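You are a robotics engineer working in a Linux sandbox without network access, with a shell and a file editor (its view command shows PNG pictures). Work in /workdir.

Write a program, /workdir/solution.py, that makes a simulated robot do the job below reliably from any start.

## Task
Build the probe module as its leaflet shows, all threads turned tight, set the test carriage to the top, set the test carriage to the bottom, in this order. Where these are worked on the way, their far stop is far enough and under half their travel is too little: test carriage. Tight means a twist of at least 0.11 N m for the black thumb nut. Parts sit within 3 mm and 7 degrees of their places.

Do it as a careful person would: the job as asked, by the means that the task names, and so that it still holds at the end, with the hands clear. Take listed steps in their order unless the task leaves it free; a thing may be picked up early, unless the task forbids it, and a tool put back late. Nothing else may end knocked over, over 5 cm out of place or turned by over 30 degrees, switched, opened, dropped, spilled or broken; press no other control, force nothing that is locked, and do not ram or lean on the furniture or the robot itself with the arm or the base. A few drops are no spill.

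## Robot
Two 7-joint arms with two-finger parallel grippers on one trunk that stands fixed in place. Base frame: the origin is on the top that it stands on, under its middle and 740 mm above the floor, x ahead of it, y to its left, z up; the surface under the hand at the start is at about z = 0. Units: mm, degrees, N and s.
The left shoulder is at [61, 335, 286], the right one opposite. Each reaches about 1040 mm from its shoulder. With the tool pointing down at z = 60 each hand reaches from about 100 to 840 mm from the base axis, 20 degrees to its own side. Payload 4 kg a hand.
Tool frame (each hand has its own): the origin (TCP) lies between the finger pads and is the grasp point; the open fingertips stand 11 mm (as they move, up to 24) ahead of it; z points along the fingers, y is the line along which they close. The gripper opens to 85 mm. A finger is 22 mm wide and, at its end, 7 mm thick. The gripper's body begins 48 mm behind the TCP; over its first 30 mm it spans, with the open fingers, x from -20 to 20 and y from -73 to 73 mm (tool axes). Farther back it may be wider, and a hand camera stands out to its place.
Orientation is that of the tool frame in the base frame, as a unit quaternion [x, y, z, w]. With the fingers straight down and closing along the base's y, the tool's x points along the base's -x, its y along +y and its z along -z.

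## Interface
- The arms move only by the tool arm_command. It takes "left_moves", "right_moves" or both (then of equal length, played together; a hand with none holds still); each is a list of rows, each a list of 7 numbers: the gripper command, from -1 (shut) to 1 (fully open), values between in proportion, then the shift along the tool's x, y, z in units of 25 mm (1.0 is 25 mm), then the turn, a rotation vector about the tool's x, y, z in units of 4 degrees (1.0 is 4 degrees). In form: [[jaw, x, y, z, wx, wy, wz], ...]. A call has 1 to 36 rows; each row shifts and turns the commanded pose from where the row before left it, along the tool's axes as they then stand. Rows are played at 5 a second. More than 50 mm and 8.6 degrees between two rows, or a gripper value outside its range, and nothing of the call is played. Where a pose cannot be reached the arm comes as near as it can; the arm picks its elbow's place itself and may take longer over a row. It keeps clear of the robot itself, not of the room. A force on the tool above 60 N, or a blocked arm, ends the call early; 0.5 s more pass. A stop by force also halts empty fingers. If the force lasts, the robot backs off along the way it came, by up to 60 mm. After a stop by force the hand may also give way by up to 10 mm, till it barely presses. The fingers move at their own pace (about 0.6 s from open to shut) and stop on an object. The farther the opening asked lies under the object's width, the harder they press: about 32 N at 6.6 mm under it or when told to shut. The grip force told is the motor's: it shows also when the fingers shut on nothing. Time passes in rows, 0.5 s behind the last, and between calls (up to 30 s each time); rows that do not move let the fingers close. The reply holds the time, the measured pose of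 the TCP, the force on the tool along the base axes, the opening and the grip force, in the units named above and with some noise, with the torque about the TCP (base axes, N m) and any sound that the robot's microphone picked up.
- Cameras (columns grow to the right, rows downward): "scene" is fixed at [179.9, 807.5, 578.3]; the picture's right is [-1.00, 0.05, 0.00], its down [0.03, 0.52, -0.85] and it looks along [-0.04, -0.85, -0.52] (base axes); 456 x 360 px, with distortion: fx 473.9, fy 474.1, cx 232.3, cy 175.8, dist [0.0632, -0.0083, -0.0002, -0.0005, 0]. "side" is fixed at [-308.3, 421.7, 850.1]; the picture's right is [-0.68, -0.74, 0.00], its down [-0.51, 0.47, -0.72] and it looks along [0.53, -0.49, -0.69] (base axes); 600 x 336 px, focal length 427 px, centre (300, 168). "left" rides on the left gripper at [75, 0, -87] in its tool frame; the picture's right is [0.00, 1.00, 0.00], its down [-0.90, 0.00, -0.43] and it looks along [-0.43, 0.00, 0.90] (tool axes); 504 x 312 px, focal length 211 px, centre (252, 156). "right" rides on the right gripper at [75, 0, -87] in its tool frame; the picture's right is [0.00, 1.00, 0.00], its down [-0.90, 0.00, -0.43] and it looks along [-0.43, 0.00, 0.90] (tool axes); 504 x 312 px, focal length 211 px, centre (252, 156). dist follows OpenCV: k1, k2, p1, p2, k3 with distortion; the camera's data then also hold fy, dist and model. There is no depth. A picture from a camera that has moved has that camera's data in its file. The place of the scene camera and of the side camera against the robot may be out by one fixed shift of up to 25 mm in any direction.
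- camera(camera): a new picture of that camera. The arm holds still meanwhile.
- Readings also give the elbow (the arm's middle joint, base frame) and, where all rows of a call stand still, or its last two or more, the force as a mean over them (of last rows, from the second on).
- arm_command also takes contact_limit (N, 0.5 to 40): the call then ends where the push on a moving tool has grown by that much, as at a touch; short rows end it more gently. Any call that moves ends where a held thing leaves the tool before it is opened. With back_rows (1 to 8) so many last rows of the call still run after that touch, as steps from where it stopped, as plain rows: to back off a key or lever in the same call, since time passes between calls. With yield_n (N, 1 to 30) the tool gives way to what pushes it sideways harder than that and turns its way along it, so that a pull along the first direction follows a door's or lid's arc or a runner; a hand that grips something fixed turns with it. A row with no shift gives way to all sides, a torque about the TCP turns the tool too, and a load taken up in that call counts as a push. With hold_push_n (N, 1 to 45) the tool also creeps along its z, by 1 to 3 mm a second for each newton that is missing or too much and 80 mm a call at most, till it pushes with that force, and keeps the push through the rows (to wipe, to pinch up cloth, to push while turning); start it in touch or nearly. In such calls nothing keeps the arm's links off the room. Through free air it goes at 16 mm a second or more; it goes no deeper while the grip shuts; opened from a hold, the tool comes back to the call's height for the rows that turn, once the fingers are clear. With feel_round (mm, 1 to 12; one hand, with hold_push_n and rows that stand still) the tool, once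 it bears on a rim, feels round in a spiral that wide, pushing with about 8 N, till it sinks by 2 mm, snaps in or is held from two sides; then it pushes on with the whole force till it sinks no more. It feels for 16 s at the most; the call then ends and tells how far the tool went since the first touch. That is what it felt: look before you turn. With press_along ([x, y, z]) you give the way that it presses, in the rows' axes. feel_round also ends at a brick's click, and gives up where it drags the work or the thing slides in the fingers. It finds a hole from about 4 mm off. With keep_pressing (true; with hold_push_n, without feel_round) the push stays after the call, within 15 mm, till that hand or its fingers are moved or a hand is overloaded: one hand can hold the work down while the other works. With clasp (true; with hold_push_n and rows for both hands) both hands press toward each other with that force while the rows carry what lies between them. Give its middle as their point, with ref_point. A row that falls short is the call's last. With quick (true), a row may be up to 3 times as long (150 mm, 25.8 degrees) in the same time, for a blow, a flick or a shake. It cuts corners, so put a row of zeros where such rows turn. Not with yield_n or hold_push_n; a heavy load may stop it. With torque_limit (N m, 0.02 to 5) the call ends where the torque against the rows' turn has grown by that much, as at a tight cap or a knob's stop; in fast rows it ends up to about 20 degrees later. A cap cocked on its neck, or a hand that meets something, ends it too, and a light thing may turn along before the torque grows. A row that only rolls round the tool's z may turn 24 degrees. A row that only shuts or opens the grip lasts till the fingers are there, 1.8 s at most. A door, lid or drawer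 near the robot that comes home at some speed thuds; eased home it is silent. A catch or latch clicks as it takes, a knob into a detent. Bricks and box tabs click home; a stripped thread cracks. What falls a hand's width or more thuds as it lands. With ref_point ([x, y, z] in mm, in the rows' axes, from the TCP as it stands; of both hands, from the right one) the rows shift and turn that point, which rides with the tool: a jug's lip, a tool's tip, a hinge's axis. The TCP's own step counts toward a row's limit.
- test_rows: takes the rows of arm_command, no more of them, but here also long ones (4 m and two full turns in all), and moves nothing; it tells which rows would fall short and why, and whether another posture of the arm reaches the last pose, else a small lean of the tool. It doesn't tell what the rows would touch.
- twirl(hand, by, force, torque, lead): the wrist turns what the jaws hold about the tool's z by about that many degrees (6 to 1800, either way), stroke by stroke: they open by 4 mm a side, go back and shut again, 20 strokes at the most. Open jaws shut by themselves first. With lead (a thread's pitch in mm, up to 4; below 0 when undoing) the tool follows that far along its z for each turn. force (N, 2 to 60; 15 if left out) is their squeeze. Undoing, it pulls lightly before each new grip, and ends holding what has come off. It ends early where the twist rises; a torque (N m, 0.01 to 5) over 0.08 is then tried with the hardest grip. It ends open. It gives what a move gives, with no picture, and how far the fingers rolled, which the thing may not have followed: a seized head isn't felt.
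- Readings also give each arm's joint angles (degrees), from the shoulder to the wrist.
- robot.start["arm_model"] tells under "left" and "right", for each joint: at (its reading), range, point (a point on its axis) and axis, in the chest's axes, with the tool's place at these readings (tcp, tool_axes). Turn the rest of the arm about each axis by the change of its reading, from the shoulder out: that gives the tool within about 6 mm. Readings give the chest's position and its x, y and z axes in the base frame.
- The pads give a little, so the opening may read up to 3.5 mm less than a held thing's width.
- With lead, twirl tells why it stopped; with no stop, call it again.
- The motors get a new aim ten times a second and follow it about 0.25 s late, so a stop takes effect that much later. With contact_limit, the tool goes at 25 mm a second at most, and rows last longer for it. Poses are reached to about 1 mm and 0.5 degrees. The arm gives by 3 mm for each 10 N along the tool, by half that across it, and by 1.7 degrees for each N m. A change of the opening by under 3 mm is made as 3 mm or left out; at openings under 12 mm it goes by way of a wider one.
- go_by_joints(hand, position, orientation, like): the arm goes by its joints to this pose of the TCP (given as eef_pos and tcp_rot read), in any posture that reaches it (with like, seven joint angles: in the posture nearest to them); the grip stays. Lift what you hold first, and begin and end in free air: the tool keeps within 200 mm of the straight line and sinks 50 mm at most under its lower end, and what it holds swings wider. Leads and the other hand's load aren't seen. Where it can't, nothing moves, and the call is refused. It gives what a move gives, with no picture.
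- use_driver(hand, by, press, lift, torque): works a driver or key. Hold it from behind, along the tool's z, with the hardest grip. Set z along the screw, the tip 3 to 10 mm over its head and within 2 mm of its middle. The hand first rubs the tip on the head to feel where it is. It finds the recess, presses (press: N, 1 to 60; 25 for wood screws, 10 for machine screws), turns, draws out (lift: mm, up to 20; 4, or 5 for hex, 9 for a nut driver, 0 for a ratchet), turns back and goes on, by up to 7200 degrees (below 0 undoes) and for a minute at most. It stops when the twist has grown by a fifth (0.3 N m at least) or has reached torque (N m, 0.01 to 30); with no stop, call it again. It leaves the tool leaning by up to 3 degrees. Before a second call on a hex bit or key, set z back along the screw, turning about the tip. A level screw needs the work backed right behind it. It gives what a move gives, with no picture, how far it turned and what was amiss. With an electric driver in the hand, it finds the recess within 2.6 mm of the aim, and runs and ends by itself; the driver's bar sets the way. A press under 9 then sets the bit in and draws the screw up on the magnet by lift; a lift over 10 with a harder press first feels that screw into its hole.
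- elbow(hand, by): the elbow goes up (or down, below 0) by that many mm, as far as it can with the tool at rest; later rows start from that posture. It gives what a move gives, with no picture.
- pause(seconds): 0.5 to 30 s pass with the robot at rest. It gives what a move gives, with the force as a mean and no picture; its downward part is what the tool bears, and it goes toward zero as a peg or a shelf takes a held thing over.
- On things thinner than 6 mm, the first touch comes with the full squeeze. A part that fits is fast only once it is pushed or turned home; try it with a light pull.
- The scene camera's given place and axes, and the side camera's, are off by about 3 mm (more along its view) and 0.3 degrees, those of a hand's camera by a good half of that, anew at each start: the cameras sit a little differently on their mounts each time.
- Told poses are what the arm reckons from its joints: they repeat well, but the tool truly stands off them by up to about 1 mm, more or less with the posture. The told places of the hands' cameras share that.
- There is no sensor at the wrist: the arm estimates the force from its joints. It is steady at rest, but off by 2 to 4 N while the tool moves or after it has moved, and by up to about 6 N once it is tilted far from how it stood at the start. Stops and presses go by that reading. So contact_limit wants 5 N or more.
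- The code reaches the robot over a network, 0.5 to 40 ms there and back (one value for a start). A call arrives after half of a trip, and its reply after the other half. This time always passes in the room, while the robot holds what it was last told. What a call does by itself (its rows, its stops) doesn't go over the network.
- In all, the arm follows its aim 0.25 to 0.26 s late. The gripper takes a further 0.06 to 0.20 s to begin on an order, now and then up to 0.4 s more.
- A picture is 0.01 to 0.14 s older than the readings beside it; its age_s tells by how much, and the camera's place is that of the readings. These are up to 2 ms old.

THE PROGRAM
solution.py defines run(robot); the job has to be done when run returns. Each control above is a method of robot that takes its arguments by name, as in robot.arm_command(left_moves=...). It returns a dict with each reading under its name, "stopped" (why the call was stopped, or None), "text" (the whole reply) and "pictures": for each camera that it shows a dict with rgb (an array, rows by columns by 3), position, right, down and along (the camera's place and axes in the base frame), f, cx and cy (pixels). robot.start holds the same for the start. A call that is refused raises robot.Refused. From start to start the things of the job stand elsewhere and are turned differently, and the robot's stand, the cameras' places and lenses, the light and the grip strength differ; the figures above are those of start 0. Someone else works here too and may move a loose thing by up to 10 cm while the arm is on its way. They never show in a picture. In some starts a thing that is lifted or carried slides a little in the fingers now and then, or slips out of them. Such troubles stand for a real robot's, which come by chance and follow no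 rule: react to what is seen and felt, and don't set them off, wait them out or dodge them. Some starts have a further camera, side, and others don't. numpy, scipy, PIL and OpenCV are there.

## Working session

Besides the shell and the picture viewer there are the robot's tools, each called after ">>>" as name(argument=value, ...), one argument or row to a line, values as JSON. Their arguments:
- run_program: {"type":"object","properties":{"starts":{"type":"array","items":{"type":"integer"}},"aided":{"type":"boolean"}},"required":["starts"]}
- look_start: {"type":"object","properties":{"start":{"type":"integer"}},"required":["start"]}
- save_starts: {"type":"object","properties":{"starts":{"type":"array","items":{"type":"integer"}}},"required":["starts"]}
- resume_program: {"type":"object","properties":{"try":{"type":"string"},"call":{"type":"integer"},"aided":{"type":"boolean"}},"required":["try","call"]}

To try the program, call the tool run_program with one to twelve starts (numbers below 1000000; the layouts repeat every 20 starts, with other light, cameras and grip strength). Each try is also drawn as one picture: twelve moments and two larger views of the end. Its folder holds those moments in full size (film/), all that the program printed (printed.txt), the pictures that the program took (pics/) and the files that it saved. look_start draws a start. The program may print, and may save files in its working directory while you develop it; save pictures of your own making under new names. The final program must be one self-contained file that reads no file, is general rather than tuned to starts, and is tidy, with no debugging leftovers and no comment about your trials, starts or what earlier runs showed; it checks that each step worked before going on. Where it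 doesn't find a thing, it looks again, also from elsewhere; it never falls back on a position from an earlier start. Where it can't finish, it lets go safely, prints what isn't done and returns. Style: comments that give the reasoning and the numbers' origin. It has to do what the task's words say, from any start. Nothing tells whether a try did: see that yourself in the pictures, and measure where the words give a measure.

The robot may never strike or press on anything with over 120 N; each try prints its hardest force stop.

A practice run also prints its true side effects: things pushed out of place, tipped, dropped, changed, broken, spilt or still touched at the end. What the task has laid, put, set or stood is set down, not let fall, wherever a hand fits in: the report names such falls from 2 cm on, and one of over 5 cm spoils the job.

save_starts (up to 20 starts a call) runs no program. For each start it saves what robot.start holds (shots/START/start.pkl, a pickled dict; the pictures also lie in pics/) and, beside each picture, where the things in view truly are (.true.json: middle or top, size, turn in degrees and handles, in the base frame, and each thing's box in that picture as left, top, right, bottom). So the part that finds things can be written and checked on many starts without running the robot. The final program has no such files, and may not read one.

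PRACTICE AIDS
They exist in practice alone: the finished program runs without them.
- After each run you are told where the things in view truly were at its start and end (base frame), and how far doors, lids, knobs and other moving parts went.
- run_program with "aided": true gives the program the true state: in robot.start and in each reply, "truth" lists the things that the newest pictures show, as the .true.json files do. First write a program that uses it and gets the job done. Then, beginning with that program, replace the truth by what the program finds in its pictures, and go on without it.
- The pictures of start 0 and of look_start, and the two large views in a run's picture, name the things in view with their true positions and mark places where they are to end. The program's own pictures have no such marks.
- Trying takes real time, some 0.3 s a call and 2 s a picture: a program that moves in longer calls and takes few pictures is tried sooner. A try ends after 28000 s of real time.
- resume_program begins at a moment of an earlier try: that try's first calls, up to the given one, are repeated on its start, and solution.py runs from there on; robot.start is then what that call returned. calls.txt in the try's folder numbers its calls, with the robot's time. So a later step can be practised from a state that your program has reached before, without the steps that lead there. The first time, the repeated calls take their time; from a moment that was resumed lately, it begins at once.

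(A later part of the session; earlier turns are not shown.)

```bash
cd /workdir && cat dev/head.py dev/dbg.py dev/build.py dev/ed.py && cat dev/arm.py
```

```text
"""Builds the probe module on its test stand, then runs the test carriage to the top and to the bottom."""

from collections import defaultdict, namedtuple
from contextlib import suppress
from functools import cached_property, lru_cache, partial
from itertools import compress

import cv2
import numpy as np
from scipy.sparse.csgraph import dijkstra
from scipy.spatial.distance import cdist
from scipy.spatial.transform import Rotation

import time as _time
np.set_printoptions(precision=2,suppress=True,linewidth=200)
class DBG: link=None; truth=[]; t0=_time.process_time(); calls=0
def note(*a):
    with open('log.txt','a') as f: print(f"[{DBG.link.readings['time'] if DBG.link else 0:6.1f} {_time.process_time()-DBG.t0:4.0f} #{DBG.calls}]",*a,file=f)
def true(word,near=None):
    T=[t for t in DBG.truth if word.split()[-1] in t['name'] and t.get('centre') is not None]
    if near is not None: T=sorted(T,key=lambda t:np.linalg.norm(np.subtract(t['centre'],near)))[:1]
    return [(t['centre'],t.get('tilt'),t.get('yaw'),t.get('now')) for t in T]
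def brief(r): return ' | '.join(l for l in r['text'].splitlines() if not l.startswith(('left_','right_','chest','time','head pan','left joint','right joint')))[:260]
class Spy:
    def __init__(s,robot): s.robot=robot; s.start=robot.start; s.Refused=robot.Refused
    def __getattr__(s,name):
        def f(**k):
            try: r=getattr(s.robot,name)(**k)
            except s.Refused as e: note('  REFUSED',name,e); raise
            DBG.calls+=1
            if DBG.calls>MAX_CALLS or DBG.calls>DBG.step+MAX_STEP: raise SystemExit('practice: too many calls')
            if name=='camera': T=r.get('truth',[]); DBG.truth=T['things'] if isinstance(T,dict) else T
            elif brief(r) not in('','taken'): note('   >',name,brief(r))
            return r
        return f
import pickle as _pickle
RESUME=None
TRACE_NUT=False; MAX_TROUBLES=5; MAX_CALLS=1200; MAX_STEP=300; DBG.troubles=0
DBG.job=None; DBG.step=1e9
def keep(name,d):
    with open(name+'.pkl','ab') as f: _pickle.dump(d,f)
def _named():
    G=globals(); N={k:v for k,v in G.items() if isinstance(v,(Shape,Kind,type)) and k not in('Rotation','cached_property')}
    N.update({k+'.shape':v.shape for k,v in G.items() if isinstance(v,Kind)}); N['link']=DBG.link; return N
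def save(job):
    left=len(job.to_build); job.__dict__.pop("survey",None)
    ids={id(v):k for k,v in _named().items()}
    class P(_pickle.Pickler):
        def persistent_id(s,o): return ids.get(id(o))
    try:
        with open(f'state_{DBG.calls}.pkl','wb') as f: P(f,0).dump((job.__dict__,left,DBG.calls))
    except Exception as e: note('nosave',e)
    note('STEP',left); DBG.step=DBG.calls
def restore(robot):
    if not RESUME: return None
    DBG.link=Link(Spy(robot)); N=_named()
    class U(_pickle.Unpickler):
        def persistent_load(s,k): return N[k]
    DBG.job,left,DBG.calls=U(open(RESUME,'rb')).load()
    DBG.job['bench'].__dict__.setdefault('strays',[])
    return DBG.job,left
import sys,re
args=sys.argv[1:]; final='final' in args; res=[a for a in args if a.endswith('.pkl')]; mods=[a for a in args if a!='final' and a not in res] or ['job']
src=''.join(open(f'/workdir/dev/{m}.py').read() for m in ['head']+([] if final else ['dbg'])+['geom','chain','models','see','find','arm']+mods)
if final: src=''.join(l for l in src.splitlines(True) if not l.rstrip().endswith('#dbg'))
if res: src=src.replace('RESUME=None',f'RESUME="/workdir/{res[0]}"')
open('/workdir/solution.py','w').write(src); compile(src,'s','exec'); print(len(src.splitlines()),'lines')
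def sub(f,a,b,n=1):
    f='/workdir/dev/'+f+'.py'; s=open(f).read(); assert s.count(a)>=1,(f,a); assert n==0 or s.count(a)==1,('many',a); open(f,'w').write(s.replace(a,b))

# ----------------------------------------------------------------------------- the arms

GIVE = 0.3    # mm that the arm gives for each newton along the tool


class Trouble(Exception):
    """A step did not go as planned."""


class Dropped(Trouble):
    """A part is not where the hand had it or left it; it has fallen from its last known pose."""

    def __init__(self, part):
        super().__init__(f"the {part.kind.name} fell")
        self.part = part


class Refused(Trouble):
    """The robot would not do as it was asked, and has not moved."""


class Blocked(Trouble):
    """No way was found to do something, and nothing has been moved."""


class Lost(Trouble):
    """A part is nowhere to be seen, so trying again is no use."""


class Link:
    """The robot and its latest readings."""

    def __init__(self, robot):
        self.robot, self.start, self.readings = robot, robot.start, robot.start

    def call(self, control, **arguments):
        try:
            self.readings = getattr(self.robot, control)(**arguments)
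        except self.robot.Refused as refusal:
            raise Refused(f"{control} was refused: {refusal}") from None
        return self.readings["stopped"]


class Arm:
    """One arm with its hand and camera."""

    FAST = (45, 8)    # mm and degrees a row, just under the controller's limit

    def __init__(self, link, name):
        self.link, self.name = link, name
        start = link.start
        self.chain = Chain(start["arm_model"][name], np.array(start["chest position"], float))
        self.side = np.sign(self.chain.shoulder[1])
        self.asked = 85.0    # the opening last asked for
        self.part = self.grip = None    # what the hand holds, and its pose in the tool frame
        self.busy = False    # whether it is out over the bench
        self.balked = []    # the postures that it failed to get to
        self.aim = self.pose    # the pose last commanded, which rows count from
        picture = start["pictures"][name]
        self.nominal = self.pose.inverse @ self.told(picture)    # where the camera is said to sit on the tool
        self.mount = camera_mount([picture], self.nominal)    # and where it does

    def reading(self, what):
        return np.array(self.link.readings[f"{self.name}_{what}"], float)

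    @property
    def pose(self):
        return Pose(self.reading("eef_pos"), Rotation.from_quat(self.reading("tcp_rot")).as_matrix())

    @property
    def joints(self):
        return self.reading("joint angles")

    @property
    def force(self):
        return self.reading("wrist_force")

    @property
    def opening(self):
        return float(self.reading("gripper_width"))

    @property
    def hand(self):
        return gripper(int(np.clip(round(self.opening), 0, 85)))

    @staticmethod
    def told(picture):
        """The pose that a picture's camera is said to have."""
        axes = np.array([picture["right"], picture["down"], picture["along"]]).T
        return Pose(picture["position"], Rotation.from_matrix(axes).as_matrix())

    @property
    def load(self):
        """What the hand holds, in the tool frame."""
        return self.part and Thing(self.part.shape, self.grip)

    def look(self):
        """A new view from the hand's camera."""
        picture = self.link.robot.camera(camera=self.name)["pictures"][self.name]
        tool = self.told(picture) @ self.nominal.inverse
        view = View(picture, tool @ self.mount, [Thing(self.hand, tool)])
        view.tool = tool
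        return view

    def play(self, poses, rest=1, **options):
        """One row to each pose, then rows that stand still, so that the readings after them are settled."""
        # The rows' units: -1 to 1 for 0 to 85 mm of opening, 25 mm, and 4 degrees. A call takes 36 rows.
        jaw, rows = self.asked / 42.5 - 1, []
        for pose in poses:
            step = self.aim.inverse @ pose
            twist = Rotation.from_matrix(step.R).as_rotvec(degrees=True)
            rows.append([jaw, *(step.p / 25).round(6).tolist(), *(twist / 4).round(6).tolist()])
            self.aim = pose
        rows += [[jaw, 0, 0, 0, 0, 0, 0]] * rest
        for first in range(0, len(rows), 36):
            stopped = self.call("arm_command", **{f"{self.name}_moves": rows[first:first + 36]}, **options)
            if stopped:
                return stopped
        return None

    def call(self, control, **arguments):
        """Runs a control and tells why it was stopped, if it was; notices when the load is lost."""
        before = self.pose
        stopped = self.link.call(control, **arguments)
        if stopped:
            self.aim = self.pose
        if self.part and ("left the tool" in (stopped or "") or self.opening < width(self.part.kind, self.grip) - 5):
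            # A call ends where the load leaves the hand; if this one did not, it had left before.
            part, self.part, self.aim = self.part, None, self.pose
            part.pose = (self.pose if stopped else before) @ self.grip
            raise Dropped(part)
        return stopped

    def slide(self, *stations, pace=FAST):
        """Goes straight from station to station through free air."""
        for _ in range(2):
            poses = [self.aim]
            for station in stations:
                poses += poses[-1].way_to(station, *pace)
            stopped = self.play(poses[1:])
            if stopped:
                raise Trouble(f"the {self.name} arm was stopped: {stopped}")
            if np.linalg.norm(self.pose.p - self.aim.p) < 2:
                return
            # After a push, the pose that rows count from is not exactly known; in free air it is the measured one.
            note('   resync',(self.pose.p-self.aim.p).round(1))  #dbg
            self.aim, stations = self.pose, stations[-1:]
        if np.linalg.norm(self.pose.p - stations[-1].p) > 5:
            raise Trouble(f"the {self.name} arm fell short")

    def feel_to(self, *legs, limit=8):
        """Goes along legs (a pose, and mm a row to there) till it touches something; tells whether it did."""
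        poses = [self.aim]
        for station, step in legs:
            poses += poses[-1].way_to(station, step, 8)
        return bool(self.play(poses[1:], contact_limit=limit))

    def press(self, force, rows=5, **options):
        """Pushes straight down with this force."""
        if self.pose.tilt < 178:
            options["press_along"] = (-UP @ self.aim.R).tolist()
        self.play([], rest=rows, hold_push_n=force, **options)
        self.aim = self.pose.shifted(-GIVE * max(self.force[2], 0) * UP)

    def ease(self):
        """Takes all strain off, so that the hand does not spring when it opens: it is told to be where it is."""
        before = self.pose, self.force  #dbg
        self.go(self.pose, self.joints)
        self.play([])
        note('  ease',(self.pose.p-before[0].p).round(1),before[1],self.force)  #dbg

    def go(self, pose, posture):
        """Goes by the joints to a pose, in the posture nearest to this one."""
        stopped = self.call("go_by_joints", hand=self.name, position=pose.p.tolist(),
                            orientation=Rotation.from_matrix(pose.R).as_quat().tolist(), like=posture.tolist())
        if stopped:
            raise Trouble(f"the {self.name} arm was stopped: {stopped}")
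        self.aim = pose

    def swing(self, goal):
        """Goes to a posture by the joints; a long way in pieces, since the tool has to keep near the straight line.

        The last joint does not shift the tool, but it does swing a load.
        """
        pieces = np.abs(goal - self.joints) / ([70] * 6 + [90 if self.part else np.inf])
        postures = np.linspace(self.joints, goal, int(pieces.max()) + 2)[1:]
        for posture, p, R in zip(postures, *self.chain.forward(postures)[:2]):
            self.go(Pose(p, R), posture)

    def set_opening(self, opening):
        self.asked = float(opening)
        return self.play([], rest=2)

    def limbs(self, postures):
        """Balls of about LIMB mm along the upper arm, the forearm and the wrist, for each posture."""
        tcp, tool, points, _ = self.chain.forward(postures)
        corners = [points[:, 1], points[:, 3], points[:, 5], tcp - 190 * tool[:, :, 2]]
        shares = [np.linspace(0.4, 1, 6), np.linspace(0.15, 1, 7), np.linspace(0.25, 1, 4)]
        return np.concatenate([a[:, None] + t[:, None] * (b - a)[:, None]
                               for a, b, t in zip(corners, corners[1:], shares)], 1)

    def as_things(self):
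        """The arm as it stands, for the other one to keep clear of."""
        balls = self.limbs(self.joints)[0]
        limbs = Shape([rod(50, z - 45, z + 45, at=(x, y)) for x, y, z in balls], 100)
        return [Thing(limbs, Pose()), Thing(self.hand, self.pose)]


# ----------------------------------------------------------------------------- planning moves

# The radii of the balls along an arm; it is thickest at the elbow and at the wrist.
LIMB = np.array([50, 50, 50, 50, 56, 64, 56, 48, 46, 46, 46, 46, 50, 44, 40, 40, 40])
SPARE = 15.0    # the gap that is kept on the way from place to place
ROOM = 8.0    # and at the places where such a way begins or ends
LOOSE_TOP = 52.0    # loose things are up to 61 mm high and may have been moved; with SPARE, a hand passes over them all
PARKED = np.array([0.0, -10, 0, 65, 0, 105, 140])    # high up before the shoulder, clear of the other arm's work
SWIVELS = np.arange(-75.0, 76, 15)    # of the elbow about the line from shoulder to wrist; 0 is elbow up


def limb_gaps(arm, postures, things):
    """The gap between the arm, short of its hand, and the bench or the nearest large thing, in each posture."""
    balls = arm.limbs(postures)
    gap = balls[..., 2].copy()
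    for thing in things:
        if thing.shape.radius > 40:
            gap = np.minimum(gap, thing.distance(balls))
    return (gap - LIMB).min(1)


def reach(arm, routes, things):
    """For each route (a list of tool poses), the posture to begin it in and a cost in seconds; inf if there is none.

    Rows are played with the least motion of the joints, so that is how each route is followed, from every swivel.
    """
    p = np.repeat([[pose.p for pose in route] for route in routes], len(SWIVELS), 0)
    R = np.repeat([[pose.R for pose in route] for route in routes], len(SWIVELS), 0)
    first, error = arm.chain.postures(p[:, 0], R[:, 0], np.tile(SWIVELS, len(routes)))

    def strain_in(q, error):
        # Near a joint's stop, or with the elbow almost straight, the arm no longer follows its rows well.
        slack = np.minimum(q - arm.chain.range[:, 0], arm.chain.range[:, 1] - q).min(1)
        gap = limb_gaps(arm, q, things)
        good = (error < 2) & (slack > 4) & (q[:, 3] > 20) & (gap > 8)
        return np.where(good, 0.4 * np.maximum(15 - slack, 0) + 0.15 * np.maximum(30 - gap, 0), np.inf)

    q, strain = first.copy(), strain_in(first, error)
    for leg in range(1, p.shape[1]):
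        steps = int(np.linalg.norm(p[:, leg] - p[:, leg - 1], axis=1).max() / 40) + 1
        for share in np.arange(1, steps + 1) / steps:
            if (on := np.isfinite(strain)).any():
                goal = p[on, leg - 1] + share * (p[on, leg] - p[on, leg - 1])
                q[on], error = arm.chain.settle(q[on], goal, R[on, leg])
                strain[on] = np.maximum(strain[on], strain_in(q[on], error))
    # Joints swing at about 40 degrees a second.
    cost = strain + np.tile(np.abs(SWIVELS), len(routes)) / 30 + np.abs(first - arm.joints).max(1) / 40
    for posture in arm.balked:
        cost += 15 * (np.abs(first - posture).max(1) < 20)
    best = np.arange(len(routes)) * len(SWIVELS) + cost.reshape(len(routes), -1).argmin(1)
    return first[best], cost[best]


def hand_gaps(shape, poses, things, load=None, floor=0.0):
    """The gap between the hand (and a `load` in its frame) and the floor or the nearest thing, at each tool pose."""
    gap = np.minimum(clearance(shape, poses, things), [(pose @ shape.skin)[:, 2].min() - floor for pose in poses])
    if load:
        gap = np.minimum(gap, hand_gaps(load.shape, [pose @ load.pose for pose in poses], things, floor=floor))
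    return gap


def gaps(arm, postures, things):
    """The gap between the arm, with its hand and load, and the nearest thing, in each posture."""
    tools = [Pose(p, R) for p, R in zip(*arm.chain.forward(postures)[:2])]
    return np.minimum(hand_gaps(arm.hand, tools, things, arm.load, LOOSE_TOP), limb_gaps(arm, postures, things))


def way_is_clear(arm, a, b, things):
    """Whether the arm passes from one posture to another, all joints moving evenly, with SPARE mm to spare."""
    postures = np.linspace(a, b, int(np.abs(b - a).max() / 3) + 3)
    gap, height = gaps(arm, postures, things), arm.chain.forward(postures)[0][:, 2]
    # An end that is nearer than that to something is left or reached without coming nearer still.
    steps = 0.5 * np.arange(len(gap))
    wanted = np.minimum(SPARE, np.minimum(gap[0] + steps, gap[-1] + steps[::-1]) - 1)
    return bool((gap >= wanted).all() and height.min() > min(height[0], height[-1]) - 40)


def travel(arm, goal, things):
    """Takes the arm to a posture: directly, or by the shortest clear way through postures scattered above the line."""
    start = arm.joints
    if not way_is_clear(arm, start, goal, things):
        random = np.random.default_rng(len(arm.balked))
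        seeds = start + np.clip(random.uniform(-0.5, 1.5, (60, 1)), 0, 1) * (goal - start)
        tcp, tool = arm.chain.forward(seeds)[:2]
        shifts = random.uniform([-150, -150, 40], [100, 150, 280], (60, 3)) * random.uniform(0.3, 1, (60, 1))
        spares, _ = arm.chain.settle(seeds, tcp + shifts, tool, rounds=8)
        spares = np.vstack([spares, PARKED, [*PARKED[:6], start[6]], [*PARKED[:6], goal[6]]])
        spares = np.clip(spares, arm.chain.range[:, 0] + 4, arm.chain.range[:, 1] - 4)
        nodes = np.vstack([start, goal, spares[gaps(arm, spares, things) > SPARE]])
        # A stop on the way takes as long as 25 degrees of swing.
        lengths = cdist(nodes, nodes, "chebyshev") + 0.2 * cdist(nodes, nodes) + 25
        lengths[0, 1] = lengths[1, 0] = np.inf
        clear = lru_cache(None)(lambda i, j: way_is_clear(arm, nodes[i], nodes[j], things))
        while True:
            before = dijkstra(lengths, indices=1, return_predecessors=True)[1]
            if before[0] < 0:
                raise Trouble(f"there is no clear way for the {arm.name} arm")
            way = [0]
            while way[-1] != 1:
                way.append(before[way[-1]])
            blocked = next(((i, j) for i, j in zip(way, way[1:]) if not clear(i, j)), None)
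            if not blocked:
                break
            lengths[blocked] = lengths[blocked[::-1]] = np.inf
        for i in way[1:-1]:
            arm.swing(nodes[i])
    arm.swing(goal)


# A way of doing something: its cost, the tool poses that it passes, and the opening of the fingers meanwhile.
# Costs are in seconds; a risk, such as a tight gap or a flat hand, is charged the time worth spending to avoid it.
Option = namedtuple("Option", "cost route opening")
Plan = namedtuple("Plan", "cost route opening arm posture")
TIGHT = 0.8    # the least gap that the hand may be planned to pass with


def along(route):
    """Poses along a route, close enough together that no finger's width slips between them."""
    return route[:1] + [pose for a, b in zip(route, route[1:]) for pose in a.way_to(b, 15, 10)]


def cheapest(options, arms, things, further=None):
    """The cheapest option that one of the arms can follow with its hand clear, or None; `further` adds to the cost."""
    best, worthwhile = None, np.inf
    options = sorted(options, key=lambda option: option.cost)
    for first in range(0, len(options), 48):
        # The quick tests come first: room for the hand at the end, then the arm's reach, then room on the way.
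        batch, due = [], [option for option in options[first:first + 48] if option.cost < worthwhile]
        for opening in {option.opening for option in due}:
            alike = [option for option in due if option.opening == opening]
            gap = hand_gaps(gripper(opening), [option.route[-1] for option in alike], things)
            batch += compress(alike, gap > TIGHT)
        plans = []
        for arm in arms if batch else ():
            postures, costs = reach(arm, [option.route for option in batch], things)
            costs += 3 * (not arm.busy)    # the other arm has to be parked first
            plans += [(option, Plan(option.cost + cost, option.route, option.opening, arm, posture))
                      for option, posture, cost in zip(batch, postures, costs) if np.isfinite(cost)]
        for option, plan in sorted(plans, key=lambda pair: pair[1].cost):
            if best and plan.cost >= best.cost or option.cost >= worthwhile:
                continue
            hand, poses = gripper(plan.opening), along(plan.route)
            gap = clearance(hand, poses, things)
            if gap.min() > TIGHT and gap[0] > ROOM and hand_gaps(hand, poses, []).min() > TIGHT:
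                cost = plan.cost + np.interp(gap.min(), [0, 3, 7], [12, 3, 0])
                cost += further(plan.arm, plan) if further else 0
                if cost < (best.cost if best else np.inf):
                    # A dearer option is not likely to save more than half of what this one costs in getting there.
                    best, worthwhile = plan._replace(cost=cost), (option.cost + cost) / 2
    return best
```

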